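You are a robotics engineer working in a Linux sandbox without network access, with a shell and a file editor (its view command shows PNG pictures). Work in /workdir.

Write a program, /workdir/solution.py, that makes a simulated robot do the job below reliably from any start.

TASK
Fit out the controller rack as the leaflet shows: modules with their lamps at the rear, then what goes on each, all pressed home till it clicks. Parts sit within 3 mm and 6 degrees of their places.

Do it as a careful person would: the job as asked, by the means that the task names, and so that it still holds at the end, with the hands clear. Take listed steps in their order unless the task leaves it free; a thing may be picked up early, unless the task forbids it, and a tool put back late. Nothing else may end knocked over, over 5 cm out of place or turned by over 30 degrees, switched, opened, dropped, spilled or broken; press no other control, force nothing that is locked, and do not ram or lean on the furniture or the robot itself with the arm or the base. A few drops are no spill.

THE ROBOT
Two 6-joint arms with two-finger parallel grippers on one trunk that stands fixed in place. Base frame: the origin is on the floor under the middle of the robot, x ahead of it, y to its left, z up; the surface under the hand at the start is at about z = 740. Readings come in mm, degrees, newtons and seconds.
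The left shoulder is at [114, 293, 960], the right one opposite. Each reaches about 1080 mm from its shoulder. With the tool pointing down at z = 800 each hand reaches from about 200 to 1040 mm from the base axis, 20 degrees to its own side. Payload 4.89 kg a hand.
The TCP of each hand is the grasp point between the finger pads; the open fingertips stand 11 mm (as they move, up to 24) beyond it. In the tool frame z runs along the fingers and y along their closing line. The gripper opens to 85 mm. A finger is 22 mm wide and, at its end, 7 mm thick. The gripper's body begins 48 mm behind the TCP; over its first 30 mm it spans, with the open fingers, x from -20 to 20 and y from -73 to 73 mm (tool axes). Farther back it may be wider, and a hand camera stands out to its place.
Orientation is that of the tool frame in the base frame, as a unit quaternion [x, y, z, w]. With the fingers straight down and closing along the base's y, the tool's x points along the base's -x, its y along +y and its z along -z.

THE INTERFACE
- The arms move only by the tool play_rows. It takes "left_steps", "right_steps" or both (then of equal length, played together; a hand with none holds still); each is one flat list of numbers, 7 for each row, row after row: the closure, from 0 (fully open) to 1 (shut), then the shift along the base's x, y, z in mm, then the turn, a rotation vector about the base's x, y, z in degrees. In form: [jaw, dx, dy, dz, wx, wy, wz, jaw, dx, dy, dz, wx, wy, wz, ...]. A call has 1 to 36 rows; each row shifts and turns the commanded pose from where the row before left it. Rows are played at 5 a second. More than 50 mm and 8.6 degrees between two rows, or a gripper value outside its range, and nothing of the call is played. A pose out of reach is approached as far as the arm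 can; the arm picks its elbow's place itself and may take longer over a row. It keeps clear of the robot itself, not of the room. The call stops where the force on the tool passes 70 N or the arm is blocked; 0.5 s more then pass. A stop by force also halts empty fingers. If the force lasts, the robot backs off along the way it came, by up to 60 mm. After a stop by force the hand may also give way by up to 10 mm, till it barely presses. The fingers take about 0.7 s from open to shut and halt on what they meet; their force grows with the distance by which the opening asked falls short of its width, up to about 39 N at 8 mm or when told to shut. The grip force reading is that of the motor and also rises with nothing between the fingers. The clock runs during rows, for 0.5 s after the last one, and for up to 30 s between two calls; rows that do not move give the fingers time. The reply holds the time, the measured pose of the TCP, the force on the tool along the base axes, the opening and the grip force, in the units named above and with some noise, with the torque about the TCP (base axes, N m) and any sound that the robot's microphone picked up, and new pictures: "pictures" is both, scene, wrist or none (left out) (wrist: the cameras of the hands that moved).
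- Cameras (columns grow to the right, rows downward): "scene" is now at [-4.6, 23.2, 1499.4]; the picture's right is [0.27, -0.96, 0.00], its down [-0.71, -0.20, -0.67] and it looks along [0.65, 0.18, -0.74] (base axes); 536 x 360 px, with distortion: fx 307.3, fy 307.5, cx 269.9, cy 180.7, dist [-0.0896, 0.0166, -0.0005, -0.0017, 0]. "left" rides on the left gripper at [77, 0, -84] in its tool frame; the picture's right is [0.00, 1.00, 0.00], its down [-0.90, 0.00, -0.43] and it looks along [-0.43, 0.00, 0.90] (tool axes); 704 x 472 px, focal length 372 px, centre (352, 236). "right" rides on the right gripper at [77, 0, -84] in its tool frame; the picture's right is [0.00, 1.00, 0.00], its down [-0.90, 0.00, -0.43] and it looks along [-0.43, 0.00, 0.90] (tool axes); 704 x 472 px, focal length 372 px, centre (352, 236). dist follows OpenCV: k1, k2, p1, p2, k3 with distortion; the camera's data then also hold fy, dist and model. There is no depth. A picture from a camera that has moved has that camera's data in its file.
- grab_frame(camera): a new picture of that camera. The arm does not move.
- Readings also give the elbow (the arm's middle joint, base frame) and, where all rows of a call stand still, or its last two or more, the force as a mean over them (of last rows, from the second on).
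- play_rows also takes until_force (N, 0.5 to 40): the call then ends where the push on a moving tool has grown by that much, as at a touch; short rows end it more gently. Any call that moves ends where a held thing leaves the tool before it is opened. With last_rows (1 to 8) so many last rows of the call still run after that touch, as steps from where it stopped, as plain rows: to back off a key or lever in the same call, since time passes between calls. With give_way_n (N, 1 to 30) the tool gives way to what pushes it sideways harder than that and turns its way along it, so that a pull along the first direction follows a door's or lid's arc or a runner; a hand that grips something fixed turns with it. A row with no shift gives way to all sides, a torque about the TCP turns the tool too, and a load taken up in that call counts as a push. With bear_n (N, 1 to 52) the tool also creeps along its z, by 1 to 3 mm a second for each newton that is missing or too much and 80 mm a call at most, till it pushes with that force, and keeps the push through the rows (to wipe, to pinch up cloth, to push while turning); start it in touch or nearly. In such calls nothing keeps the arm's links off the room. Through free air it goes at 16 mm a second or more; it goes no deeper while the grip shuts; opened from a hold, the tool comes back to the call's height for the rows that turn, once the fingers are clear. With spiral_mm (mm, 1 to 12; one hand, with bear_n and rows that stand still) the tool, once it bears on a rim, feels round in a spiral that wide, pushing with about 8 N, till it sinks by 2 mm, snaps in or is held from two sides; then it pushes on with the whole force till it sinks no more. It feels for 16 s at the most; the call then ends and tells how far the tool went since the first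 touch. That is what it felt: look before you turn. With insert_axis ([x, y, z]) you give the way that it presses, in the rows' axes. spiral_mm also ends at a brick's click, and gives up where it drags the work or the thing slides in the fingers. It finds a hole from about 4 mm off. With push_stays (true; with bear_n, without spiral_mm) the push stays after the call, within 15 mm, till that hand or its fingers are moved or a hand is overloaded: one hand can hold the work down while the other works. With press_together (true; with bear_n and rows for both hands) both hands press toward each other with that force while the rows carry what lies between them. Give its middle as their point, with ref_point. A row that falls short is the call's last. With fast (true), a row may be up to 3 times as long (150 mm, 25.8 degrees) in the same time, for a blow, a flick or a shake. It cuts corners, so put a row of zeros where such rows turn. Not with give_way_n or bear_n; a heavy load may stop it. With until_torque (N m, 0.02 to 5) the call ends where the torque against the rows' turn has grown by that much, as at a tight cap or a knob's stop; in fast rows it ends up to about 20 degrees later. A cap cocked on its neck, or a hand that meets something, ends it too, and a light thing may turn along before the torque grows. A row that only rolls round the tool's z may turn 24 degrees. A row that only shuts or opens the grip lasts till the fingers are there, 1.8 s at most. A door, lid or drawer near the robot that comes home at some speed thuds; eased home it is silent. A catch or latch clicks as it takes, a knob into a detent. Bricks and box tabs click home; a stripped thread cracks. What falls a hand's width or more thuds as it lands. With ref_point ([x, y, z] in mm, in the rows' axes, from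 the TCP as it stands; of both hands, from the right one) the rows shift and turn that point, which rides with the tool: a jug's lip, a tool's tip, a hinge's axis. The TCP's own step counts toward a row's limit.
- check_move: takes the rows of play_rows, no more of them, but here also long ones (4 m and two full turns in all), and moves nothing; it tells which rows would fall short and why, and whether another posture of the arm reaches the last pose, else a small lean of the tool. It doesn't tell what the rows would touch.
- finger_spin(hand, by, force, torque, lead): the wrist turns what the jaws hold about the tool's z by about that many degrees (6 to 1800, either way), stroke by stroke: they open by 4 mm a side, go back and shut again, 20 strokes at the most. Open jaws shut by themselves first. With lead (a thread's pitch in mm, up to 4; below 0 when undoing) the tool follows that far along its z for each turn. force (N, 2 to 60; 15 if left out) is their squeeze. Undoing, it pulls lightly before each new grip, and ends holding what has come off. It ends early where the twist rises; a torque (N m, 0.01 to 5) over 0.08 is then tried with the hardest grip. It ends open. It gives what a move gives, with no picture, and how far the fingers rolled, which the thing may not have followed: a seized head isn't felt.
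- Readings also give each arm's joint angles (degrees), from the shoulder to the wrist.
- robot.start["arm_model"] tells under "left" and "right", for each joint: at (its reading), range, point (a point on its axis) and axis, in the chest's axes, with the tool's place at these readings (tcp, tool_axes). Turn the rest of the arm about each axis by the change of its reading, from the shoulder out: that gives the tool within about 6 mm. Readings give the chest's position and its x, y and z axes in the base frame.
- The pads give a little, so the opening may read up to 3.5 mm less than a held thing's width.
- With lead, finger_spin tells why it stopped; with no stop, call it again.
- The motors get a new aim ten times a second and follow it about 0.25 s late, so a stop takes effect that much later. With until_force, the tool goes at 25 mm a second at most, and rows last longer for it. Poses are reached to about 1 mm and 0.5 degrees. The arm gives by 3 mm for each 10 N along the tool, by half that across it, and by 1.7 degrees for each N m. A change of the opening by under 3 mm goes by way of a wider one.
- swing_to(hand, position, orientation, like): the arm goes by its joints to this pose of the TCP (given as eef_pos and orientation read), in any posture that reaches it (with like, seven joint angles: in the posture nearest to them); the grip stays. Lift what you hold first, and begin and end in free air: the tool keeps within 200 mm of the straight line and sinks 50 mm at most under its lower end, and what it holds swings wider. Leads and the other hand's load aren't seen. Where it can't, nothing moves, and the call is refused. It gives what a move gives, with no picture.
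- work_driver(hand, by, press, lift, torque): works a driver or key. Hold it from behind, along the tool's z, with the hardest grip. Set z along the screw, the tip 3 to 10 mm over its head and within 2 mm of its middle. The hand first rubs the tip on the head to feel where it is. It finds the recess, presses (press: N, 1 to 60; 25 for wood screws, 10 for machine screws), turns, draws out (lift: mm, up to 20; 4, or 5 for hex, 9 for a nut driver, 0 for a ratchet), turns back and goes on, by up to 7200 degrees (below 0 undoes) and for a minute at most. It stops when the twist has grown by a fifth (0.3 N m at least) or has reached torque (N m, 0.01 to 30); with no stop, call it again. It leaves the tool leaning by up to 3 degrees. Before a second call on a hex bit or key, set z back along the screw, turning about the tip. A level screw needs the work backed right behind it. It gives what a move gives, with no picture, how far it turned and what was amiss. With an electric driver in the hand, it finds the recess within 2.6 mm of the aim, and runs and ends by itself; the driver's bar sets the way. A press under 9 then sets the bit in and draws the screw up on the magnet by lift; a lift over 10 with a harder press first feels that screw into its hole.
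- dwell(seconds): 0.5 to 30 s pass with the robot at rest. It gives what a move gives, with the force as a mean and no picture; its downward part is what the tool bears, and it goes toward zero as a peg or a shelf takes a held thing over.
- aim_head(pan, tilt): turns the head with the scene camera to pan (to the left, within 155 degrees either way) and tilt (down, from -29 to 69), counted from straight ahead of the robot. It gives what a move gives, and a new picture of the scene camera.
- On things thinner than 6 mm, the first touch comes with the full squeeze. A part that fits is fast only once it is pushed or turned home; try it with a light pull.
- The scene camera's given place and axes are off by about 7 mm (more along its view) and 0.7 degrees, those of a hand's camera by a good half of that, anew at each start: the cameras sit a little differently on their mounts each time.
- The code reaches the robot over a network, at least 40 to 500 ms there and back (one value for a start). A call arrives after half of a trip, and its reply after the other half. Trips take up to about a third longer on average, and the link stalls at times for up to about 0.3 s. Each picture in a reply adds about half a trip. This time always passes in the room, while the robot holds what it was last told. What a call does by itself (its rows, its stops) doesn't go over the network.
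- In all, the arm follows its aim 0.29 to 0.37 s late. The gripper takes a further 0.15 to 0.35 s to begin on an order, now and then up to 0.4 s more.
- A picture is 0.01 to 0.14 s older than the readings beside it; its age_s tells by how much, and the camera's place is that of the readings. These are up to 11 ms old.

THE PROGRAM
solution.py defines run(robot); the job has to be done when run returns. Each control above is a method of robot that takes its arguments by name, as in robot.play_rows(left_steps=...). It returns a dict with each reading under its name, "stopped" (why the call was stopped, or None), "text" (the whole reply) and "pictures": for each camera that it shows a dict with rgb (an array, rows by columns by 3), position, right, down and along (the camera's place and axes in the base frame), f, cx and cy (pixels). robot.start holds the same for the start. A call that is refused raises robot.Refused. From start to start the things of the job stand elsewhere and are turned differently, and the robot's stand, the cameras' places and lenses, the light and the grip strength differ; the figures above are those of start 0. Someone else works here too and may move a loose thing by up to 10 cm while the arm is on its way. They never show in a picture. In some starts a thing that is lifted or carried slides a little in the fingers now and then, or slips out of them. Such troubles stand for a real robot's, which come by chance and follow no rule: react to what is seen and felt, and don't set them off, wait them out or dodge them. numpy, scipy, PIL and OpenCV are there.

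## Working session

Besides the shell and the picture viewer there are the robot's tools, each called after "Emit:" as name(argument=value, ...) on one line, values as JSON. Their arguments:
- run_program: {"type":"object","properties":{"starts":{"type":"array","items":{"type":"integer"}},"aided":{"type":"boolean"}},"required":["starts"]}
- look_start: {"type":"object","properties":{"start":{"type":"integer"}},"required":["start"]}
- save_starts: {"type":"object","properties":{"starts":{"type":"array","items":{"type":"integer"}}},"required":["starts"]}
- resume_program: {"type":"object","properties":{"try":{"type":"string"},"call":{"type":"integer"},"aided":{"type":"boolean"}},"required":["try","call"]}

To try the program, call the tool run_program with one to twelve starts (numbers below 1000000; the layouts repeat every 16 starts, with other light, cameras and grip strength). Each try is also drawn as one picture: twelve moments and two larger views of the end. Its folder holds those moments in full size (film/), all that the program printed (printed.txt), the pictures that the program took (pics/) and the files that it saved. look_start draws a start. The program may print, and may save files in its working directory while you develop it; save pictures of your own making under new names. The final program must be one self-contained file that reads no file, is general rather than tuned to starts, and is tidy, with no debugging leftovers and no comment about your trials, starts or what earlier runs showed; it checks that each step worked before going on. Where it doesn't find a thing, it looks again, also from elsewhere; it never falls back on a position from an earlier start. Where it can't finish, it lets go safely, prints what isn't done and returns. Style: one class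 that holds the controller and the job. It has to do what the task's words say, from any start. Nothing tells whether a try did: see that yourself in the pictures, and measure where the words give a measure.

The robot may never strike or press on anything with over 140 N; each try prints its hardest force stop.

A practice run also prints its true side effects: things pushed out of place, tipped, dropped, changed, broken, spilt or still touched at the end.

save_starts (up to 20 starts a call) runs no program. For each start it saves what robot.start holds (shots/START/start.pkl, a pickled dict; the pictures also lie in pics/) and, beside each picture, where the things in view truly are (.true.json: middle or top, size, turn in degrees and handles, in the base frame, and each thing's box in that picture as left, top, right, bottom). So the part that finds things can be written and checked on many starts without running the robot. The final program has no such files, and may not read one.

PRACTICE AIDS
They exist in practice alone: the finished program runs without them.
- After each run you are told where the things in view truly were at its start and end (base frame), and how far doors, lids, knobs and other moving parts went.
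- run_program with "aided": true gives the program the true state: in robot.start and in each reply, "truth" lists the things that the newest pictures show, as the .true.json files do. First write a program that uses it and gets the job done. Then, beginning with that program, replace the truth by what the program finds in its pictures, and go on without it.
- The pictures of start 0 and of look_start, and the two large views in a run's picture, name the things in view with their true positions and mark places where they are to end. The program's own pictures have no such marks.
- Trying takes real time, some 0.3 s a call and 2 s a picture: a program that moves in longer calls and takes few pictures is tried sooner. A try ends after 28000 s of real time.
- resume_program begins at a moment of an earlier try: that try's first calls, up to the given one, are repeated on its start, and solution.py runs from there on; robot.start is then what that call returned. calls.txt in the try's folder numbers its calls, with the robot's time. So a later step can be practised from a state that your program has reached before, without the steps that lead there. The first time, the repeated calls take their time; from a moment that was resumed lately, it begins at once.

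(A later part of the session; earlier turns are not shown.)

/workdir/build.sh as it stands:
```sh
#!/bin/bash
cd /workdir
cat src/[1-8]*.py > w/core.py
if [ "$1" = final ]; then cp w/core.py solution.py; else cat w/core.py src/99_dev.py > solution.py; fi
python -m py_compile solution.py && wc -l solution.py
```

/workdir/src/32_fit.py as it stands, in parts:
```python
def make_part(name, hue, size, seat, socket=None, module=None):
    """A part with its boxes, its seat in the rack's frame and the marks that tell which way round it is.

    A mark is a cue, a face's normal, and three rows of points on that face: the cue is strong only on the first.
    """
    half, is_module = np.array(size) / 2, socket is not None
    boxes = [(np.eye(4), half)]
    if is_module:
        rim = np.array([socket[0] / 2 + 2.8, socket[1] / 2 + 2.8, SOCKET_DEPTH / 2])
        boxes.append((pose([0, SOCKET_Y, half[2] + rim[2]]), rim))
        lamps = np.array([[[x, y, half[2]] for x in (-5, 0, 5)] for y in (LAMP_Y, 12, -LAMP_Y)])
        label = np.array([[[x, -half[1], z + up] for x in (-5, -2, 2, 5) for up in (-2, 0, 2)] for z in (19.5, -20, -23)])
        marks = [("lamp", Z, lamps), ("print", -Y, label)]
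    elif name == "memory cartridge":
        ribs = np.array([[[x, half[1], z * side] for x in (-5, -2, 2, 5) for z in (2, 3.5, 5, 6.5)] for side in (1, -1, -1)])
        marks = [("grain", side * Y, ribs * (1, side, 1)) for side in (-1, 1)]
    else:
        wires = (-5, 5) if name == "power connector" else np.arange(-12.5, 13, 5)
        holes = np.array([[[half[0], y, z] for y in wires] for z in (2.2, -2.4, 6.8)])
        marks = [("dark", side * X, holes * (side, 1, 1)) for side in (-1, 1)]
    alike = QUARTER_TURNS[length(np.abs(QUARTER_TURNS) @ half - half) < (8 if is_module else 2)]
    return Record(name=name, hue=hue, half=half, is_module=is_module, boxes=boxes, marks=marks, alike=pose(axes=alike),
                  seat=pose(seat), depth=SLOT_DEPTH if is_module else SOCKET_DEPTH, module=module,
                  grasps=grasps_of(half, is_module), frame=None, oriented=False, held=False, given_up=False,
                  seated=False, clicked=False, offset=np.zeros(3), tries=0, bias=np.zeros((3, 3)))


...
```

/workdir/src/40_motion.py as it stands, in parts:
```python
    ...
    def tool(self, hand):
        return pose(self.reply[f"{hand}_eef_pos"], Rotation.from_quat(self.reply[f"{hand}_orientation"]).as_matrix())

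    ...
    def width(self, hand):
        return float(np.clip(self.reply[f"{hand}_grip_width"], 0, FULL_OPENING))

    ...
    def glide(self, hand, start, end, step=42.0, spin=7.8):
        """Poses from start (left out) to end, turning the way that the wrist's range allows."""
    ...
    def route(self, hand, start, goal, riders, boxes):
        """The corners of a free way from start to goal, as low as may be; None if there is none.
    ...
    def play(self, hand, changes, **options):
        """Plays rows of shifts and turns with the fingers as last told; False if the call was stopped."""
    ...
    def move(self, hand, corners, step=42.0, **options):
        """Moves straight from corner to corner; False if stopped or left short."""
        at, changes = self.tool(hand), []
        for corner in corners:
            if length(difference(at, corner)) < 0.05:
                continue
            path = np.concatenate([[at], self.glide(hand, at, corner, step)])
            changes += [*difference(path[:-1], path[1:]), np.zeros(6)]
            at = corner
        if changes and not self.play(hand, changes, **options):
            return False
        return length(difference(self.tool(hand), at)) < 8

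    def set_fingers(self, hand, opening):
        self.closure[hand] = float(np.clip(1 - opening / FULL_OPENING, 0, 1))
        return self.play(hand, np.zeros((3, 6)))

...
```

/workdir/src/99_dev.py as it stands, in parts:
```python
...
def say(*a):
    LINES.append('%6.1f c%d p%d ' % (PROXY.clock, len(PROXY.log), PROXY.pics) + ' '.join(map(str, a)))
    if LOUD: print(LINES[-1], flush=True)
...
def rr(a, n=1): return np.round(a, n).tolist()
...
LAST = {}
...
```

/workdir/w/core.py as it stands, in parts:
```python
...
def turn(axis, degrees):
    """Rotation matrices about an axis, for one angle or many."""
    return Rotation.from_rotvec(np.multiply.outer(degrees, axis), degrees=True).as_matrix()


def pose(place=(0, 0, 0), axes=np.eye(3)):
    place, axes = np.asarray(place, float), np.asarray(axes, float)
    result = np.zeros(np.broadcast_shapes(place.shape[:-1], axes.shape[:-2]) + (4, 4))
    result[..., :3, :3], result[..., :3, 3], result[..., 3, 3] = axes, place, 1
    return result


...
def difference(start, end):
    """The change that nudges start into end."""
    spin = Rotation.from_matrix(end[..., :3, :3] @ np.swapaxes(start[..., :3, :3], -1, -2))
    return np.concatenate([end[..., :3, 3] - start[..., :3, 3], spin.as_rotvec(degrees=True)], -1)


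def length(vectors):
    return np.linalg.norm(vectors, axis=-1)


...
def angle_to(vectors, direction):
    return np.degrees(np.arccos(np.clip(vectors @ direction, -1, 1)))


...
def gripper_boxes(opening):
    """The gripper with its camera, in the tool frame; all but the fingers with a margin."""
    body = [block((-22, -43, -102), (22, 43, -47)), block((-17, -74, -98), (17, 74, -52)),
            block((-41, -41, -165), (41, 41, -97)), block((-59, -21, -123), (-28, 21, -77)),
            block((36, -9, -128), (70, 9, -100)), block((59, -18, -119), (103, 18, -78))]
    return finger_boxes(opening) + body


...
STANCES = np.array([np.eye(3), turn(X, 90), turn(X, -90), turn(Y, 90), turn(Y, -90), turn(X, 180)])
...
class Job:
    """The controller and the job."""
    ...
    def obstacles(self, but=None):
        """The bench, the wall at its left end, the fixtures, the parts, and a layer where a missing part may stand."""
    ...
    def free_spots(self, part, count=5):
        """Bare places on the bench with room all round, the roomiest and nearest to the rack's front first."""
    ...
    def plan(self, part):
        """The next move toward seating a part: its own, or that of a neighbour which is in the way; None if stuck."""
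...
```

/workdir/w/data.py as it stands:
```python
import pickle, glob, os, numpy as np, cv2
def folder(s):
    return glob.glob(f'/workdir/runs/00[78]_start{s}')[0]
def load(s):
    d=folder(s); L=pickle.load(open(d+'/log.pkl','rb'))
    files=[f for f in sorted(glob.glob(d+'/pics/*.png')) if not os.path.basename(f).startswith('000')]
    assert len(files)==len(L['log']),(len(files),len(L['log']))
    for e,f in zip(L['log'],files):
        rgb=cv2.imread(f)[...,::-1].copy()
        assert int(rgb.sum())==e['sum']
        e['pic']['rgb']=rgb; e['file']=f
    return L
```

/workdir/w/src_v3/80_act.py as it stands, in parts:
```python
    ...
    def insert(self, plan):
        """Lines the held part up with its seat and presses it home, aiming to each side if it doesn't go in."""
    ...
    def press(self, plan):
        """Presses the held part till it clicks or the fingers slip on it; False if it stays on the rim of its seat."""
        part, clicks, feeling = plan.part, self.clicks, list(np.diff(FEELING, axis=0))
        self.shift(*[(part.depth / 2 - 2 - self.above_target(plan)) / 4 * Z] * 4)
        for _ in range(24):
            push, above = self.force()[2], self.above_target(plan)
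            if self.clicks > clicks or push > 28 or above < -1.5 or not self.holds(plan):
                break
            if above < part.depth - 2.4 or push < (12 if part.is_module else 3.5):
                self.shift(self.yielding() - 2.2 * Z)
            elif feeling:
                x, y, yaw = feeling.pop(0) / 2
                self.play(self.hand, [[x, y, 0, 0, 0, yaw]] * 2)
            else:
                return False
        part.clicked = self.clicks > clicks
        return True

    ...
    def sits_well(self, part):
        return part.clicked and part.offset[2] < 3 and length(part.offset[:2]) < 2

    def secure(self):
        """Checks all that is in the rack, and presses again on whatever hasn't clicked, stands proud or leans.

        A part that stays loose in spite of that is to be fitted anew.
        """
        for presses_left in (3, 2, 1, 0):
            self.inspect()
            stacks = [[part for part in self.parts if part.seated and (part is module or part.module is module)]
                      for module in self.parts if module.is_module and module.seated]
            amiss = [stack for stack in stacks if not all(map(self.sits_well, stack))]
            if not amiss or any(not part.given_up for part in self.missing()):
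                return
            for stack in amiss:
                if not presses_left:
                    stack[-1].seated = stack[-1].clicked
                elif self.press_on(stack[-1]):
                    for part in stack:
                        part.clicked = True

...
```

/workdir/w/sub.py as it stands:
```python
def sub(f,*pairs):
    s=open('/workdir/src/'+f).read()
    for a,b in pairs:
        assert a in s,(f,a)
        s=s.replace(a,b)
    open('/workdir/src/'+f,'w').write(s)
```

```bash
cd /workdir; python - <<'EOF'
import sys; sys.path.insert(0,'w')
from sub import sub
sub('40_motion.py',('''        if changes and not self.play(hand, changes, **options):
            return False
''','''        if changes and not self.play(hand, changes, **options):
            return False
        if not options and length(difference(self.tool(hand), at)) > 4:
            self.play(hand, np.zeros((2, 6)))
'''))
sub('32_fit.py',('seated=False, clicked=False, offset','seated=False, clicked=False, pressed=False, offset'))
sub('80_act.py',('''        return part.clicked and part.offset[2] < 3 and length(part.offset[:2]) < 2
''','''        """Whether a part is home. What goes on a module is held to closer limits till it has had a second press."""
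        proud, aside = (3, 2) if part.is_module else (2.2, 2.2) if part.pressed else (1, 1.5)
        return part.clicked and part.offset[2] < proud and length(part.offset[:2]) < aside
'''),
('''                if not presses_left:
                    stack[-1].seated = stack[-1].clicked
                elif''','''                stack[-1].pressed = True
                if not presses_left:
                    stack[-1].seated = stack[-1].clicked
                elif'''),
('''        part.clicked = self.clicks > clicks
''','''        part.clicked, part.pressed = self.clicks > clicks, False
'''))
open('src/99_dev.py','a').write('''

DROPS = 0
if DROPS:
    core_travel, DICE = Job.travel, np.random.default_rng(int(time.time() * 1000) % 2 ** 31)
    def dropping(j, hand, goal, load=(), boxes=None):
        if load and j.carrying.home and DICE.random() < DROPS and LAST.get('drops', 0) < 6 and j.carrying.part.tries < 2:
            corners = j.route(hand, j.tool(hand), goal, gripper_boxes(j.width(hand)) + list(load), j.obstacles())
            if corners:
                path = np.concatenate([j.glide(hand, a, b, 10.0) for a, b in zip([j.tool(hand)] + corners, corners)])
                away = length((path - goal)[:, :2, 3]); n = int(np.argmin(np.abs(away - DICE.uniform(0, 110))))
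                done = [c for c in corners[:-1] if np.argmin(length((path - c)[:, :3, 3])) < n]
                j.move(hand, done + [path[n]]); LAST['drops'] = LAST.get('drops', 0) + 1
                say('DROPPING', j.carrying.part.name, rr((j.tool(hand) @ j.carrying.grip)[:3, 3], 0))
                j.set_fingers(hand, j.width(hand) + 8); j.set_fingers(hand, 0)
                return False
        return core_travel(j, hand, goal, load, boxes)
    Job.travel = dropping
''')
EOF
sed -i 's/^DROPS = 0$/DROPS = 0.35/' src/99_dev.py; ./build.sh; python -c "import solution"
```

```text
1734 solution.py
```

Emit:
run_program(starts=[20,21,22,24,26,27,31,32,35], aided=true)

```text
start 20: the program ran to its end; ended at 1836 s after 835 calls; force stops 0; side effects: none; picture: runs/016_start20/film.png
truly, at the start (base frame, mm): power module middle [523.0, 369.0, 774.0], turned -82.0 degrees; processor module middle [732.0, 260.0, 782.0], turned -90.0 degrees; input module middle [793.0, 311.0, 774.0], turned 175.0 degrees; output module middle [691.0, 436.0, 782.0], turned 40.0 degrees; analogue module middle [682.0, 144.0, 782.0], turned 105.0 degrees; counter module middle [733.0, 340.0, 782.0], turned -90.0 degrees; power connector middle [786.0, 153.0, 755.0], turned -76.0 degrees; memory cartridge middle [664.0, 513.0, 751.0], turned -99.0 degrees; terminal block middle [550.0, 280.0, 751.0], turned -78.0 degrees; terminal block middle [770.0, 459.0, 759.0], turned 12.0 degrees; terminal block middle [770.0, 530.0, 751.0], turned -154.0 degrees; terminal block middle [628.0, 431.0, 759.0], turned 121.0 degrees; controller rack middle [695.0, -35.0, 756.0], turned -90.0 degrees; hose plug middle [798.0, 542.0, 746.0], turned 90.0 degrees; hose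 plug middle [798.0, 578.0, 746.0], turned -90.0 degrees; hose plug middle [798.0, 607.0, 746.0], turned 90.0 degrees
truly, at the end (base frame, mm): 
Not done: the terminal block is not home in its place.
cpu 456 pics 211 rss 297

start 21: the program ran to its end; ended at 2383 s after 964 calls; force stops 0; side effects: pc analog on the floor; picture: runs/016_start21/film.png
truly, at the start (base frame, mm): power module middle [583.0, 303.0, 782.0], turned -90.0 degrees; processor module middle [617.0, 111.0, 782.0], turned 175.0 degrees; input module middle [694.0, 242.0, 774.0], turned 54.0 degrees; output module middle [697.0, 352.0, 774.0], turned -68.0 degrees; analogue module middle [564.0, 68.0, 782.0], turned 180.0 degrees; counter module middle [510.0, 283.0, 782.0], turned 118.0 degrees; power connector middle [458.0, 469.0, 751.0], turned 126.0 degrees; memory cartridge middle [451.0, 2.0, 751.0], turned 34.0 degrees; terminal block middle [596.0, 370.0, 759.0], turned 159.0 degrees; terminal block middle [371.0, 225.0, 751.0], turned -86.0 degrees; terminal block middle [452.0, 402.0, 746.0], turned -173.0 degrees; terminal block middle [430.0, -38.0, 751.0], turned 99.0 degrees; module board middle [535.0, 210.0, 744.0], turned -90.0 degrees; controller rack middle [545.0, -135.0, 756.0], turned -90.0 degrees; controller leaflet middle [794.0, -23.0, 873.0], turned -87.0 degrees; hose plug middle [648.0, 442.0, 746.0], turned 90.0 degrees
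truly, at the end (base frame, mm): 
Not done: the analogue module is not home in its place.
Not done: the terminal block is not home in its place.
Not done: the memory cartridge is not home in its place.
cpu 360 pics 263 rss 336

start 22: the program ran to its end; ended at 1321 s after 666 calls; force stops 0; side effects: none; picture: runs/016_start22/film.png
truly, at the start (base frame, mm): power module middle [652.0, 327.0, 782.0], turned 147.0 degrees; processor module middle [711.0, 117.0, 782.0], turned -18.0 degrees; input module middle [733.0, 188.0, 782.0], turned -90.0 degrees; output module middle [873.0, 249.0, 774.0], turned -58.0 degrees; analogue module middle [808.0, 82.0, 774.0], turned 10.0 degrees; counter module middle [733.0, 240.0, 782.0], turned -90.0 degrees; power connector middle [606.0, 40.0, 759.0], turned 50.0 degrees; memory cartridge middle [556.0, 23.0, 751.0], turned 14.0 degrees; terminal block middle [739.0, 35.0, 759.0], turned -54.0 degrees; terminal block middle [784.0, 140.0, 756.0], turned -78.0 degrees; terminal block middle [773.0, 287.0, 759.0], turned -169.0 degrees; terminal block middle [557.0, 157.0, 751.0], turned 63.0 degrees; controller rack middle [695.0, -135.0, 756.0], turned -90.0 degrees; module board middle [685.0, 210.0, 744.0], turned -90.0 degrees
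truly, at the end (base frame, mm): power module middle [695.0, -48.0, 798.0], turned -90.0 degrees; processor module middle [695.0, -103.0, 798.0], turned -90.0 degrees; input module middle [695.0, -147.0, 798.0], turned -90.0 degrees; output module middle [695.0, -175.0, 798.0], turned -90.0 degrees; analogue module middle [695.0, -204.0, 798.0], turned -90.0 degrees; counter module middle [695.0, -233.0, 798.0], turned -90.0 degrees; power connector middle [690.0, -48.0, 837.0], turned 90.0 degrees; memory cartridge middle [690.0, -103.0, 837.0], turned -90.0 degrees; terminal block middle [690.0, -233.0, 837.0], turned 90.0 degrees; terminal block middle [690.0, -146.0, 837.0], turned 91.0 degrees; terminal block middle [690.0, -204.0, 837.0], turned -90.0 degrees; terminal block middle [690.0, -175.0, 837.0], turned 90.0 degrees
cpu 190 pics 174 rss 297

start 24: the program ran to its end; ended at 1577 s after 758 calls; force stops 0; side effects: pc analog on the floor; picture: runs/016_start24/film.png
truly, at the start (base frame, mm): power module middle [849.0, 393.0, 774.0], turned 70.0 degrees; processor module middle [754.0, 139.0, 778.0], turned 1.0 degrees; input module middle [683.0, 238.0, 782.0], turned -90.0 degrees; output module middle [654.0, 391.0, 782.0], turned 162.0 degrees; analogue module middle [653.0, 106.0, 782.0], turned 146.0 degrees; counter module middle [706.0, 360.0, 782.0], turned -12.0 degrees; power connector middle [607.0, 315.0, 759.0], turned -100.0 degrees; memory cartridge middle [495.0, 491.0, 751.0], turned -68.0 degrees; terminal block middle [609.0, 203.0, 759.0], turned -29.0 degrees; terminal block middle [508.0, 15.0, 751.0], turned 83.0 degrees; terminal block middle [477.0, 383.0, 751.0], turned -61.0 degrees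; terminal block middle [550.0, 307.0, 759.0], turned 159.0 degrees; controller rack middle [645.0, -85.0, 756.0], turned -90.0 degrees; controller leaflet middle [893.0, 21.0, 873.0], turned -88.0 degrees; module board middle [635.0, 260.0, 744.0], turned -90.0 degrees; hose plug middle [748.0, 492.0, 746.0], turned 90.0 degrees
truly, at the end (base frame, mm): power module middle [645.0, 2.0, 798.0], turned -90.0 degrees; processor module middle [645.0, -53.0, 798.0], turned -90.0 degrees; input module middle [645.0, -97.0, 798.0], turned -89.0 degrees; output module middle [645.0, -126.0, 798.0], turned -89.0 degrees; analogue module middle [385.0, 202.0, 28.0], turned -41.0 degrees; counter module middle [645.0, -183.0, 798.0], turned -90.0 degrees; power connector middle [640.0, 2.0, 837.0], turned -90.0 degrees; memory cartridge middle [640.0, -53.0, 837.0], turned 90.0 degrees; terminal block middle [640.0, -183.0, 837.0], turned -90.0 degrees; terminal block middle [640.0, -97.0, 837.0], turned 90.0 degrees; terminal block middle [477.0, 383.0, 751.0], turned -61.0 degrees; terminal block middle [640.0, -126.0, 837.0], turned 90.0 degrees
Not done: the analogue module is not home in its place.
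Not done: the terminal block is not home in its place.
cpu 254 pics 237 rss 338

start 26: the program ran to its end; ended at 2135 s after 840 calls; force stops 0; side effects: none; picture: runs/016_start26/film.png
truly, at the start (base frame, mm): power module middle [701.0, 288.0, 782.0], turned 76.0 degrees; processor module middle [714.0, 119.0, 782.0], turned -17.0 degrees; input module middle [683.0, 188.0, 782.0], turned -90.0 degrees; output module middle [785.0, 348.0, 774.0], turned -128.0 degrees; analogue module middle [621.0, 70.0, 782.0], turned -141.0 degrees; counter module middle [804.0, 223.0, 774.0], turned -82.0 degrees; power connector middle [710.0, 59.0, 759.0], turned -118.0 degrees; memory cartridge middle [617.0, 345.0, 759.0], turned 11.0 degrees; terminal block middle [534.0, 325.0, 756.0], turned -68.0 degrees; terminal block middle [494.0, 111.0, 751.0], turned -104.0 degrees; terminal block middle [531.0, 156.0, 755.0], turned 112.0 degrees; terminal block middle [546.0, 207.0, 759.0], turned 38.0 degrees; module board middle [635.0, 210.0, 744.0], turned -90.0 degrees; hose plug middle [748.0, 442.0, 746.0], turned 90.0 degrees; hose plug middle [748.0, 478.0, 746.0], turned -90.0 degrees; controller rack middle [645.0, -135.0, 756.0], turned -90.0 degrees
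truly, at the end (base frame, mm): 
Not done: the power connector is not home in its place.
cpu 385 pics 211 rss 297

start 27: the program ran to its end; ended at 1317 s after 693 calls; force stops 0; side effects: none; picture: runs/016_start27/film.png
truly, at the start (base frame, mm): power module middle [705.0, 315.0, 778.0], turned -84.0 degrees; processor module middle [608.0, 140.0, 782.0], turned 16.0 degrees; input module middle [755.0, 248.0, 774.0], turned 95.0 degrees; output module middle [566.0, 376.0, 782.0], turned -129.0 degrees; analogue module middle [657.0, 66.0, 782.0], turned -57.0 degrees; counter module middle [618.0, 274.0, 782.0], turned -126.0 degrees; power connector middle [652.0, 486.0, 751.0], turned -168.0 degrees; memory cartridge middle [461.0, 300.0, 751.0], turned -77.0 degrees; terminal block middle [777.0, 289.0, 751.0], turned -93.0 degrees; terminal block middle [700.0, 145.0, 751.0], turned 169.0 degrees; terminal block middle [451.0, 197.0, 751.0], turned -98.0 degrees; terminal block middle [496.0, 262.0, 759.0], turned -160.0 degrees; controller rack middle [595.0, -135.0, 756.0], turned -90.0 degrees; controller leaflet middle [840.0, -41.0, 873.0], turned -89.0 degrees; module board middle [585.0, 210.0, 744.0], turned -90.0 degrees
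truly, at the end (base frame, mm): power module middle [595.0, -48.0, 798.0], turned -90.0 degrees; processor module middle [595.0, -103.0, 798.0], turned -90.0 degrees; input module middle [595.0, -147.0, 798.0], turned -90.0 degrees; output module middle [595.0, -175.0, 798.0], turned -90.0 degrees; analogue module middle [595.0, -204.0, 798.0], turned -90.0 degrees; counter module middle [595.0, -233.0, 798.0], turned -90.0 degrees; power connector middle [590.0, -48.0, 837.0], turned -90.0 degrees; memory cartridge middle [590.0, -103.0, 837.0], turned -90.0 degrees; terminal block middle [590.0, -176.0, 837.0], turned 91.0 degrees; terminal block middle [590.0, -205.0, 837.0], turned 89.0 degrees; terminal block middle [590.0, -147.0, 837.0], turned -90.0 degrees; terminal block middle [590.0, -233.0, 837.0], turned -91.0 degrees
cpu 296 pics 177 rss 297

start 31: the program ran to its end; ended at 1421 s after 729 calls; force stops 0; side effects: none; picture: runs/016_start31/film.png
truly, at the start (base frame, mm): power module middle [643.0, 368.0, 782.0], turned 157.0 degrees; processor module middle [733.0, 171.0, 782.0], turned -90.0 degrees; input module middle [703.0, 290.0, 782.0], turned -122.0 degrees; output module middle [700.0, 513.0, 774.0], turned -116.0 degrees; analogue module middle [756.0, 93.0, 782.0], turned 120.0 degrees; counter module middle [878.0, 334.0, 774.0], turned 123.0 degrees; power connector middle [571.0, 280.0, 747.0], turned 104.0 degrees; terminal block middle [596.0, 506.0, 751.0], turned 84.0 degrees; terminal block middle [484.0, 188.0, 751.0], turned -119.0 degrees; terminal block middle [672.0, 86.0, 759.0], turned 13.0 degrees; terminal block middle [557.0, 191.0, 751.0], turned -141.0 degrees; controller rack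 middle [695.0, -85.0, 756.0], turned -90.0 degrees; module board middle [685.0, 260.0, 744.0], turned -90.0 degrees; controller leaflet middle [934.0, 76.0, 873.0], turned -89.0 degrees; hose plug middle [798.0, 492.0, 746.0], turned 90.0 degrees; hose plug middle [798.0, 528.0, 746.0], turned -90.0 degrees
truly, at the end (base frame, mm): power module middle [695.0, 2.0, 798.0], turned -91.0 degrees; processor module middle [695.0, -53.0, 798.0], turned -90.0 degrees; input module middle [695.0, -97.0, 798.0], turned -90.0 degrees; output module middle [695.0, -126.0, 798.0], turned -90.0 degrees; analogue module middle [695.0, -154.0, 798.0], turned -90.0 degrees; counter module middle [695.0, -183.0, 798.0], turned -90.0 degrees; power connector middle [690.0, 2.0, 837.0], turned 90.0 degrees; memory cartridge middle [690.0, -53.0, 837.0], turned -90.0 degrees; terminal block middle [690.0, -97.0, 837.0], turned 90.0 degrees; terminal block middle [690.0, -183.0, 837.0], turned -90.0 degrees; terminal block middle [690.0, -155.0, 837.0], turned 90.0 degrees; terminal block middle [690.0, -126.0, 837.0], turned 90.0 degrees
cpu 251 pics 184 rss 297

start 32: the program ran to its end; ended at 1190 s after 619 calls; force stops 0; side effects: none; picture: runs/016_start32/film.png
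truly, at the start (base frame, mm): power module middle [619.0, 304.0, 782.0], turned -132.0 degrees; processor module middle [645.0, 124.0, 782.0], turned 144.0 degrees; input module middle [633.0, 188.0, 782.0], turned -90.0 degrees; output module middle [535.0, 369.0, 782.0], turned -21.0 degrees; analogue module middle [598.0, 36.0, 782.0], turned 108.0 degrees; counter module middle [778.0, 242.0, 774.0], turned 47.0 degrees; power connector middle [505.0, 131.0, 759.0], turned -47.0 degrees; memory cartridge middle [688.0, 1.0, 751.0], turned 148.0 degrees; terminal block middle [682.0, 416.0, 746.0], turned 88.0 degrees; terminal block middle [572.0, 199.0, 759.0], turned -54.0 degrees; terminal block middle [715.0, 206.0, 751.0], turned -42.0 degrees; terminal block middle [425.0, 389.0, 751.0], turned 104.0 degrees; controller rack middle [595.0, -135.0, 756.0], turned -90.0 degrees; controller leaflet middle [843.0, -40.0, 873.0], turned -91.0 degrees; module board middle [585.0, 210.0, 744.0], turned -90.0 degrees; hose plug middle [698.0, 442.0, 746.0], turned 90.0 degrees
truly, at the end (base frame, mm): power module middle [595.0, -48.0, 798.0], turned -90.0 degrees; processor module middle [595.0, -103.0, 798.0], turned -90.0 degrees; input module middle [595.0, -147.0, 798.0], turned -90.0 degrees; output module middle [595.0, -176.0, 798.0], turned -90.0 degrees; analogue module middle [595.0, -205.0, 798.0], turned -90.0 degrees; counter module middle [595.0, -233.0, 798.0], turned -90.0 degrees; power connector middle [589.0, -48.0, 837.0], turned 90.0 degrees; memory cartridge middle [590.0, -103.0, 837.0], turned 90.0 degrees; terminal block middle [590.0, -147.0, 837.0], turned 90.0 degrees; terminal block middle [590.0, -233.0, 837.0], turned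 -89.0 degrees; terminal block middle [590.0, -205.0, 837.0], turned -89.0 degrees; terminal block middle [590.0, -176.0, 837.0], turned -90.0 degrees
cpu 171 pics 149 rss 297

start 35: the program ran to its end; ended at 1641 s after 803 calls; force stops 0; side effects: none; picture: runs/016_start35/film.png
truly, at the start (base frame, mm): power module middle [651.0, 414.0, 782.0], turned -89.0 degrees; processor module middle [674.0, 132.0, 782.0], turned 94.0 degrees; input module middle [661.0, 243.0, 782.0], turned 75.0 degrees; output module middle [555.0, 500.0, 774.0], turned -101.0 degrees; analogue module middle [589.0, 110.0, 782.0], turned -19.0 degrees; counter module middle [633.0, 290.0, 782.0], turned -90.0 degrees; power connector middle [498.0, 181.0, 759.0], turned -168.0 degrees; memory cartridge middle [565.0, 336.0, 759.0], turned 1.0 degrees; terminal block middle [468.0, 251.0, 751.0], turned 9.0 degrees; terminal block middle [696.0, 204.0, 746.0], turned -88.0 degrees; terminal block middle [483.0, 112.0, 756.0], turned -101.0 degrees; terminal block middle [544.0, 402.0, 759.0], turned 2.0 degrees; controller rack middle [595.0, -85.0, 756.0], turned -90.0 degrees; controller leaflet middle [834.0, 23.0, 873.0], turned -91.0 degrees; hose plug middle [698.0, 492.0, 746.0], turned 90.0 degrees; hose plug middle [698.0, 528.0, 746.0], turned -90.0 degrees
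truly, at the end (base frame, mm): power module middle [595.0, 2.0, 798.0], turned -90.0 degrees; processor module middle [595.0, -53.0, 798.0], turned -90.0 degrees; input module middle [595.0, -97.0, 798.0], turned -90.0 degrees; output module middle [595.0, -125.0, 798.0], turned -89.0 degrees; analogue module middle [595.0, -154.0, 798.0], turned -90.0 degrees; counter module middle [595.0, -183.0, 798.0], turned -90.0 degrees; power connector middle [590.0, 2.0, 837.0], turned 90.0 degrees; memory cartridge middle [590.0, -53.0, 837.0], turned -90.0 degrees; terminal block middle [590.0, -183.0, 837.0], turned -90.0 degrees; terminal block middle [590.0, -97.0, 837.0], turned 90.0 degrees; terminal block middle [590.0, -154.0, 837.0], turned -90.0 degrees; terminal block middle [590.0, -125.0, 837.0], turned -89.0 degrees
cpu 250 pics 213 rss 297
```

```bash
cd /workdir; for s in 20 21; do echo "=== $s"; python w/tv.py 016_start$s | grep -v "plan .* HOME\|calib\|feel\| rack \|transfer .* False\|surveyed t . \[\]" | cut -c1-170; done
```

```text
=== 20
99.2 c46 p22 surveyed t 102 []
260.6 c122 p40 ! {} the held thing left the tool; the comman ['thud'] [745.8,135.2,921.7] [0.9,1.9,-0.5] 0.2
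260.6 c122 p40 TRAVEL FAILED left [694,-46,897] [-51.6,-181.3,-25.1,-0.1,-0.1,47.7]
260.6 c122 p40 LOST input [746,135,922]
287.6 c135 p46 plan input left bench cost 4.1 w 56 askew 90 tilt 8/0 target [532,60,751]
328.9 c154 p49 transfer input True
341.6 c159 p51 plan input left bench cost 7.6 w 56 askew 45 tilt 45/45 target [532,60,771]
377.1 c178 p54 transfer input True
578.2 c287 p79 DROPPING counter [698,-84,910]
582.7 c289 p79 LOST counter [698,-84,932]
611.4 c302 p85 plan counter left bench cost 4.1 w 56 askew 90 tilt 8/0 target [532,60,751]
648.6 c321 p88 transfer counter True
656.4 c326 p90 plan counter left bench cost 7.6 w 56 askew 45 tilt 45/45 target [532,60,771]
696.1 c345 p93 transfer counter True
838.7 c420 p111 DROPPING TB [699,3,892]
842.6 c422 p111 LOST TB [699,2,914]
992.5 c496 p132 DROPPING TB [688,-114,891]
994.2 c497 p132 ! {} ['thud'] [688.2,-114.2,910.7] [-0.9,0.3,0.3] 42.2
996.2 c498 p132 LOST TB [688,-114,911]
1015.3 c509 p137 plan TB left bench cost 3.1 w 12 askew 180 tilt 0/0 target [532,60,751]
1062.5 c526 p140 transfer TB True
1072.8 c531 p142 plan TB left bench cost 3.1 w 12 askew 180 tilt 0/0 target [532,60,751]
1123.4 c549 p145 transfer TB True
1133.3 c554 p147 plan TB left bench cost 3.1 w 12 askew 180 tilt 0/0 target [532,60,751]
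1185.4 c571 p150 transfer TB True
1195.3 c576 p152 plan TB left bench cost 3.1 w 12 askew 180 tilt 0/0 target [532,60,751]
1247.5 c592 p155 transfer TB True
1257.3 c597 p157 plan TB left bench cost 3.1 w 12 askew 180 tilt 0/0 target [532,60,751]
1311.9 c616 p160 transfer TB True
1322 c621 p162 plan TB left bench cost 3.1 w 12 askew 180 tilt 0/0 target [532,60,751]
1374.2 c638 p165 transfer TB True
1384.2 c643 p167 plan TB left bench cost 3.1 w 12 askew 180 tilt 0/0 target [532,60,751]
1435.7 c663 p170 transfer TB True
1445.7 c668 p172 plan TB left bench cost 3.1 w 12 askew 180 tilt 0/0 target [532,60,751]
1497.9 c685 p175 transfer TB True
1507.8 c690 p177 plan TB left bench cost 3.1 w 12 askew 180 tilt 0/0 target [532,60,751]
1554.5 c709 p180 transfer TB True
1564.4 c714 p182 plan TB left bench cost 3.1 w 12 askew 180 tilt 0/0 target [532,60,751]
1616 c730 p185 transfer TB True
1626 c735 p187 plan TB left bench cost 3.1 w 12 askew 180 tilt 0/0 target [532,60,751]
1680.6 c754 p190 transfer TB True
1761.1 c797 p201 DROPPING conn [707,71,866]
1762.9 c798 p201 ! {} ['thud'] [711.6,70.3,891.4] [0.1,-0.1,0.8] 22
1765 c799 p201 LOST conn [712,70,891]
=== 21
115 c46 p22 surveyed t 27 []
380.7 c155 p47 DROPPING output [552,-147,903]
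385.6 c157 p47 LOST output [552,-146,923]
421.3 c172 p53 plan output left bench cost 4.1 w 56 askew 90 tilt 7/0 target [374,-135,751]
473.3 c193 p56 transfer output True
490.4 c200 p59 plan output right bench cost 8.3 w 56 askew 45 tilt 45/45 target [374,-135,771]
536.7 c218 p62 transfer output True
645.8 c266 p73 DROPPING analogue [549,-137,880]
649.9 c268 p73 TRAVEL FAILED left [373,-139,807] [-175.2,1.5,-88.1,0,0,0]
653 c269 p73 DROPPING analogue [374,25,900]
655.7 c270 p73 ! {} ['thud,thud,thud'] [372.4,21.3,914.6] [0.7,-0.4,0.4] 65.3
658.2 c271 p73 LOST analogue [372,21,915]
777.7 c329 p98 surveyed t 15 ['analogue']
952.7 c388 p123 surveyed t 19 ['analogue']
1082.2 c442 p148 surveyed t 26 ['analogue']
1099.1 c444 p148 TRAVEL FAILED left [451,241,883] [-5.6,4.6,-4.1,-0.2,0.2,0.2]
1129.1 c457 p152 DROPPING counter [540,-165,880]
1143.2 c463 p152 LOST counter [375,-133,851]
1157.2 c470 p155 surveyed t 3 ['analogue']
1241.1 c508 p164 plan TB left bench cost 6.4 w 34 askew 105 tilt 15/15 target [374,-135,746]
1296.9 c529 p167 transfer TB True
1308.3 c534 p169 plan TB right bench cost 10.7 w 34 askew 30 tilt 60/30 target [374,-135,751]
1359 c555 p172 transfer TB True
1593.9 c657 p197 DROPPING cart [499,-60,866]
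1596.2 c658 p197 ! {} ['thud'] [499.6,-58.9,889.2] [0.4,0.1,-0.7] 17.7
1598.5 c659 p197 LOST cart [500,-59,889]
1612.6 c666 p200 surveyed t 2 ['analogue']
1621.8 c670 p202 plan cart left bench cost 3.2 w 10 askew 180 tilt 0/0 target [382,-39,751]
1672.5 c691 p205 transfer cart True
1684.1 c696 p207 plan cart left bench cost 3.2 w 10 askew 180 tilt 0/0 target [382,-39,751]
1738.1 c714 p210 transfer cart True
1749.9 c719 p212 plan cart left bench cost 3.2 w 10 askew 180 tilt 0/0 target [382,-39,751]
1795.7 c735 p215 transfer cart True
1808.7 c741 p217 plan cart left bench cost 3.2 w 10 askew 180 tilt 0/0 target [382,-39,751]
1859.9 c760 p220 transfer cart True
1871.3 c765 p222 plan cart left bench cost 3.2 w 10 askew 180 tilt 0/0 target [382,-39,751]
1921.8 c783 p225 transfer cart True
1933.1 c788 p227 plan cart left bench cost 3.2 w 10 askew 180 tilt 0/0 target [382,-39,751]
1985.7 c808 p230 transfer cart True
1997 c813 p232 plan cart left bench cost 3.2 w 10 askew 180 tilt 0/0 target [382,-39,751]
2050.6 c833 p235 transfer cart True
2062 c838 p237 plan cart left bench cost 3.2 w 10 askew 180 tilt 0/0 target [382,-39,751]
2114.8 c857 p240 transfer cart True
2126 c862 p242 plan cart left bench cost 3.2 w 10 askew 180 tilt 0/0 target [382,-39,751]
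2177.5 c881 p245 transfer cart True
2189.1 c886 p247 plan cart left bench cost 3.2 w 10 askew 180 tilt 0/0 target [382,-39,751]
2236.3 c905 p250 transfer cart True
2249.4 c911 p252 plan cart left bench cost 3.2 w 10 askew 180 tilt 0/0 target [382,-39,751]
2306.4 c931 p255 transfer cart True
```

```bash
cd /workdir; for s in 24 26; do echo "=== $s"; python w/tv.py 016_start$s | grep -v "plan .* HOME\|calib\|feel\| rack \|transfer .* False\|surveyed t . \[\]" | cut -c1-170; done
```

```text
=== 24
96.8 c46 p22 surveyed t 27 []
153.3 c58 p26 DROPPING power [658,28,873]
157.3 c60 p26 LOST power [659,29,891]
170.6 c67 p29 LOST analogue [653,106,779]
180.7 c71 p31 plan power left bench cost 7.9 w 56 askew 60 tilt 30/60 target [483,-86,771]
209 c81 p34 grip False t 1 match 0.13 [0,0,0] power [484,-85,796] yaw 90 tilt 0 | err [-0.1,-0.6,-0.9] dyaw 0.1 tt 0
219.4 c86 p34 LOST power [482,-21,853]
258.2 c106 p41 ! {} the held thing left the tool; the comman [] [599.4,-23.2,864.4] [-0.3,-0.3,0.4] 0
258.2 c106 p41 TRAVEL FAILED left [645,3,889] [45.3,26,24.4,0,0,52.8]
258.2 c106 p41 LOST power [599,-23,864]
291.3 c118 p46 plan power right bench cost 6.5 w 56 askew 45 tilt 45/45 target [459,-78,771]
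306.8 c122 p47 LOST power [515,-47,762]
306.8 c122 p47 confirm False power none sup 0.92
306.8 c122 p47 pick False w 72.4 gf 0 False
342.8 c134 p52 plan power right bench cost 8.5 w 56 askew 60 tilt 30/60 target [458,106,771]
380.4 c154 p55 transfer power True
513.9 c237 p69 PRESS_ON processor True
544.8 c254 p75 ! {} the held thing left the tool; the comman ['thud'] [665.6,85.9,903.7] [-0.8,-0.8,0.5] 0
544.8 c254 p75 DROPPING input [666,86,881]
548.4 c256 p75 LOST input [666,87,904]
689.6 c333 p96 DROPPING analogue [644,-87,909]
691.2 c334 p96 ! {} ['thud'] [643.9,-88.9,924.3] [-0.6,-0.4,-0.7] 64
693.6 c335 p96 LOST analogue [644,-89,924]
780.5 c386 p121 surveyed t 13 ['analogue']
951 c447 p146 surveyed t 23 ['analogue']
1059.8 c498 p171 surveyed t 35 ['analogue']
1102.7 c512 p175 DROPPING counter [651,-123,911]
1106.8 c514 p175 LOST counter [651,-123,925]
1117.8 c521 p178 surveyed t 2 ['analogue']
1197.4 c564 p189 DROPPING TB [610,-72,865]
1201 c566 p189 LOST TB [611,-72,888]
1214.7 c573 p192 surveyed t 2 ['analogue']
1224.2 c578 p194 plan TB left bench cost 3.9 w 34 askew 90 tilt 0/0 target [483,-22,746]
1265.8 c597 p197 transfer TB True
1274 c602 p199 plan TB left bench cost 10 w 34 askew 30 tilt 60/30 target [483,-22,751]
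1315.2 c621 p202 transfer TB True
=== 26
116.4 c49 p22 surveyed t 26 []
179.9 c63 p26 DROPPING power [649,-18,881]
184.6 c65 p26 LOST power [650,-20,898]
211.7 c77 p31 LOST analogue [621,71,779]
279.3 c96 p40 plan power left bench cost 8 w 56 askew 60 tilt 30/60 target [484,-38,771]
308.1 c105 p43 grip False t 0.9 match 0.21 [0,0,0] power [482,-38,798] yaw 90 tilt 0 | err [0.6,0.1,-0.5] dyaw -0.1 tt 0
320.1 c110 p43 LOST power [483,24,853]
443.6 c160 p57 DROPPING processor [677,-2,908]
448.6 c162 p57 LOST processor [677,-2,933]
465.8 c169 p60 LOST conn [710,60,759]
489.4 c175 p63 plan processor left bench cost 8.4 w 56 askew 60 tilt 30/60 target [484,-38,771]
534.1 c195 p66 transfer processor True
916 c374 p105 DROPPING TB [631,-98,869]
920.4 c376 p105 LOST TB [630,-98,895]
945.2 c387 p110 plan TB left bench cost 10.1 w 34 askew 60 tilt 30/60 target [484,-38,751]
963 c392 p111 ! {'uf': 6} the force on the tool changed by as much [] [551.6,-68.9,768.7] [-0.7,-0.6,0] 49.6
991.9 c407 p113 transfer TB True
1324.2 c556 p151 plan conn left bench cost 4.3 w 24 askew 90 tilt 0/0 target [484,-38,747]
1353.8 c564 p153 ! {} the held thing left the tool; the comman [] [654,34.7,814.1] [0.4,0.8,0.2] 0
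1353.8 c564 p153 TRAVEL FAILED left [480,-44,791] [-173.6,-78.7,-22.8,0.4,0.2,-88]
1353.8 c564 p153 LOST conn [654,35,814]
1381.2 c576 p158 plan conn left bench cost 3.4 w 24 askew 180 tilt 0/0 target [484,-38,751]
1436.6 c596 p161 transfer conn True
1451.6 c602 p163 plan conn left bench cost 3.1 w 14 askew 180 tilt 0/0 target [484,-38,751]
1507.5 c622 p166 transfer conn True
1518.7 c627 p168 plan conn left bench cost 3.1 w 14 askew 180 tilt 0/0 target [484,-38,751]
1573.8 c646 p171 transfer conn True
1585 c651 p173 plan conn left bench cost 3.1 w 14 askew 180 tilt 0/0 target [484,-38,751]
1641 c670 p176 transfer conn True
1652.1 c675 p178 plan conn left bench cost 3.1 w 14 askew 180 tilt 0/0 target [484,-38,751]
1709.6 c694 p181 transfer conn True
1721.1 c699 p183 plan conn left bench cost 3.1 w 14 askew 180 tilt 0/0 target [484,-38,751]
1781 c718 p186 transfer conn True
1792.5 c723 p188 plan conn left bench cost 3.1 w 14 askew 180 tilt 0/0 target [484,-38,751]
1852 c742 p191 transfer conn True
1863.5 c747 p193 plan conn left bench cost 3.1 w 14 askew 180 tilt 0/0 target [484,-38,751]
1921.4 c766 p196 transfer conn True
1932.5 c771 p198 plan conn left bench cost 3.1 w 14 askew 180 tilt 0/0 target [484,-38,751]
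1989.9 c789 p201 transfer conn True
2000.8 c794 p203 plan conn left bench cost 3.1 w 14 askew 180 tilt 0/0 target [484,-38,751]
2060.7 c813 p206 transfer conn True
2072.1 c818 p208 plan conn left bench cost 3.1 w 14 askew 180 tilt 0/0 target [484,-38,751]
2129.4 c838 p211 transfer conn True
```

```bash
cd /workdir; sed -i 's/^DROPS = 0.35$/DROPS = 0/' src/99_dev.py; ./build.sh; cd w; export OMP_NUM_THREADS=1; cat > t19.py <<'EOF'
from off import *
def show_plan(p):
    if p is None: return 'NONE'
    return '%s %s %s c%.1f w%.0f ask%.0f tilt %.0f/%.0f up %s' % (p.part.name[:8], p.hand[0], 'HOME' if p.home else 'bench', p.cost, p.width,
        angle_to(p.grasp[:3, 2], -Z), angle_to((p.part.frame @ p.grasp)[:3, 2], -Z), angle_to((p.target @ p.grasp)[:3, 2], -Z), p.target[2,:3].round(0)+0)
def job(s):
    st=pickle.load(open(f'/workdir/shots/{s}/start.pkl','rb')); j=Job(Record(start=st)); j.heading=0.; j.hand='left'
    S=pickle.load(open(f'/tmp/state{s}.pkl','rb'))
    for p,F in zip(j.parts,S.pop('frames')): p.frame=F; p.oriented=True
    j.__dict__.update(S); return j
if __name__=='__main__':
  rng=np.random.default_rng(1)
  for a in sys.argv[1:]:
    s,k,st=map(int,a.split(':')); j=job(s)
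    for p in j.parts[:k]: p.frame=j.rack@p.seat; p.seated=True
    p=j.parts[k]; spot=next(j.free_spots(p)); stance=STANCES[st]
    p.frame=pose(spot+(np.abs(stance[2])@p.half+6*(p.is_module and st==5))*Z,turn(Z,rng.uniform(0,360))@stance); t=time.time(); out=[]
    for n in range(5):
        pl=j.plan(p); out.append(show_plan(pl))
        if pl is None or pl.home: break
        pl.part.frame=pl.target
    print(a,'t %.0f'%(time.time()-t),*['\n    '+o for o in out],flush=True)
EOF
python t19.py 4:9:5 5:10:5 & python t19.py 10:11:5 10:2:5; wait
```

```text
1734 solution.py
10:11:5 t 76 
    power co l bench c3.1 w14 ask180 tilt 0/0 up [ 0.  0. -1.] 
    power co l bench c3.1 w14 ask180 tilt 0/0 up [ 0.  0. -1.] 
    power co l bench c3.1 w14 ask180 tilt 0/0 up [ 0.  0. -1.] 
    power co l bench c3.1 w14 ask180 tilt 0/0 up [ 0.  0. -1.] 
    power co l bench c3.1 w14 ask180 tilt 0/0 up [ 0.  0. -1.]
4:9:5 t 86 
    terminal l bench c3.1 w12 ask180 tilt 0/0 up [ 0.  0. -1.] 
    terminal l bench c3.1 w12 ask180 tilt 0/0 up [ 0.  0. -1.] 
    terminal l bench c3.1 w12 ask180 tilt 0/0 up [ 0.  0. -1.] 
    terminal l bench c3.1 w12 ask180 tilt 0/0 up [ 0.  0. -1.] 
    terminal l bench c3.1 w12 ask180 tilt 0/0 up [ 0.  0. -1.]
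10:2:5 t 6 
    input mo l bench c8.1 w56 ask150 tilt 30/60 up [-1.  0.  0.] 
    input mo l bench c7.6 w56 ask45 tilt 45/45 up [0. 0. 1.] 
    input mo l HOME c3.4 w56 ask0 tilt 0/0 up [0. 0. 1.]
5:10:5 t 47 
    memory c l bench c3.2 w10 ask180 tilt 0/0 up [ 0.  0. -1.] 
    memory c l bench c3.2 w10 ask180 tilt 0/0 up [ 0.  0. -1.] 
    memory c l bench c3.2 w10 ask180 tilt 0/0 up [ 0.  0. -1.] 
    memory c l bench c3.2 w10 ask180 tilt 0/0 up [ 0.  0. -1.] 
    memory c l bench c3.2 w10 ask180 tilt 0/0 up [ 0.  0. -1.]
```

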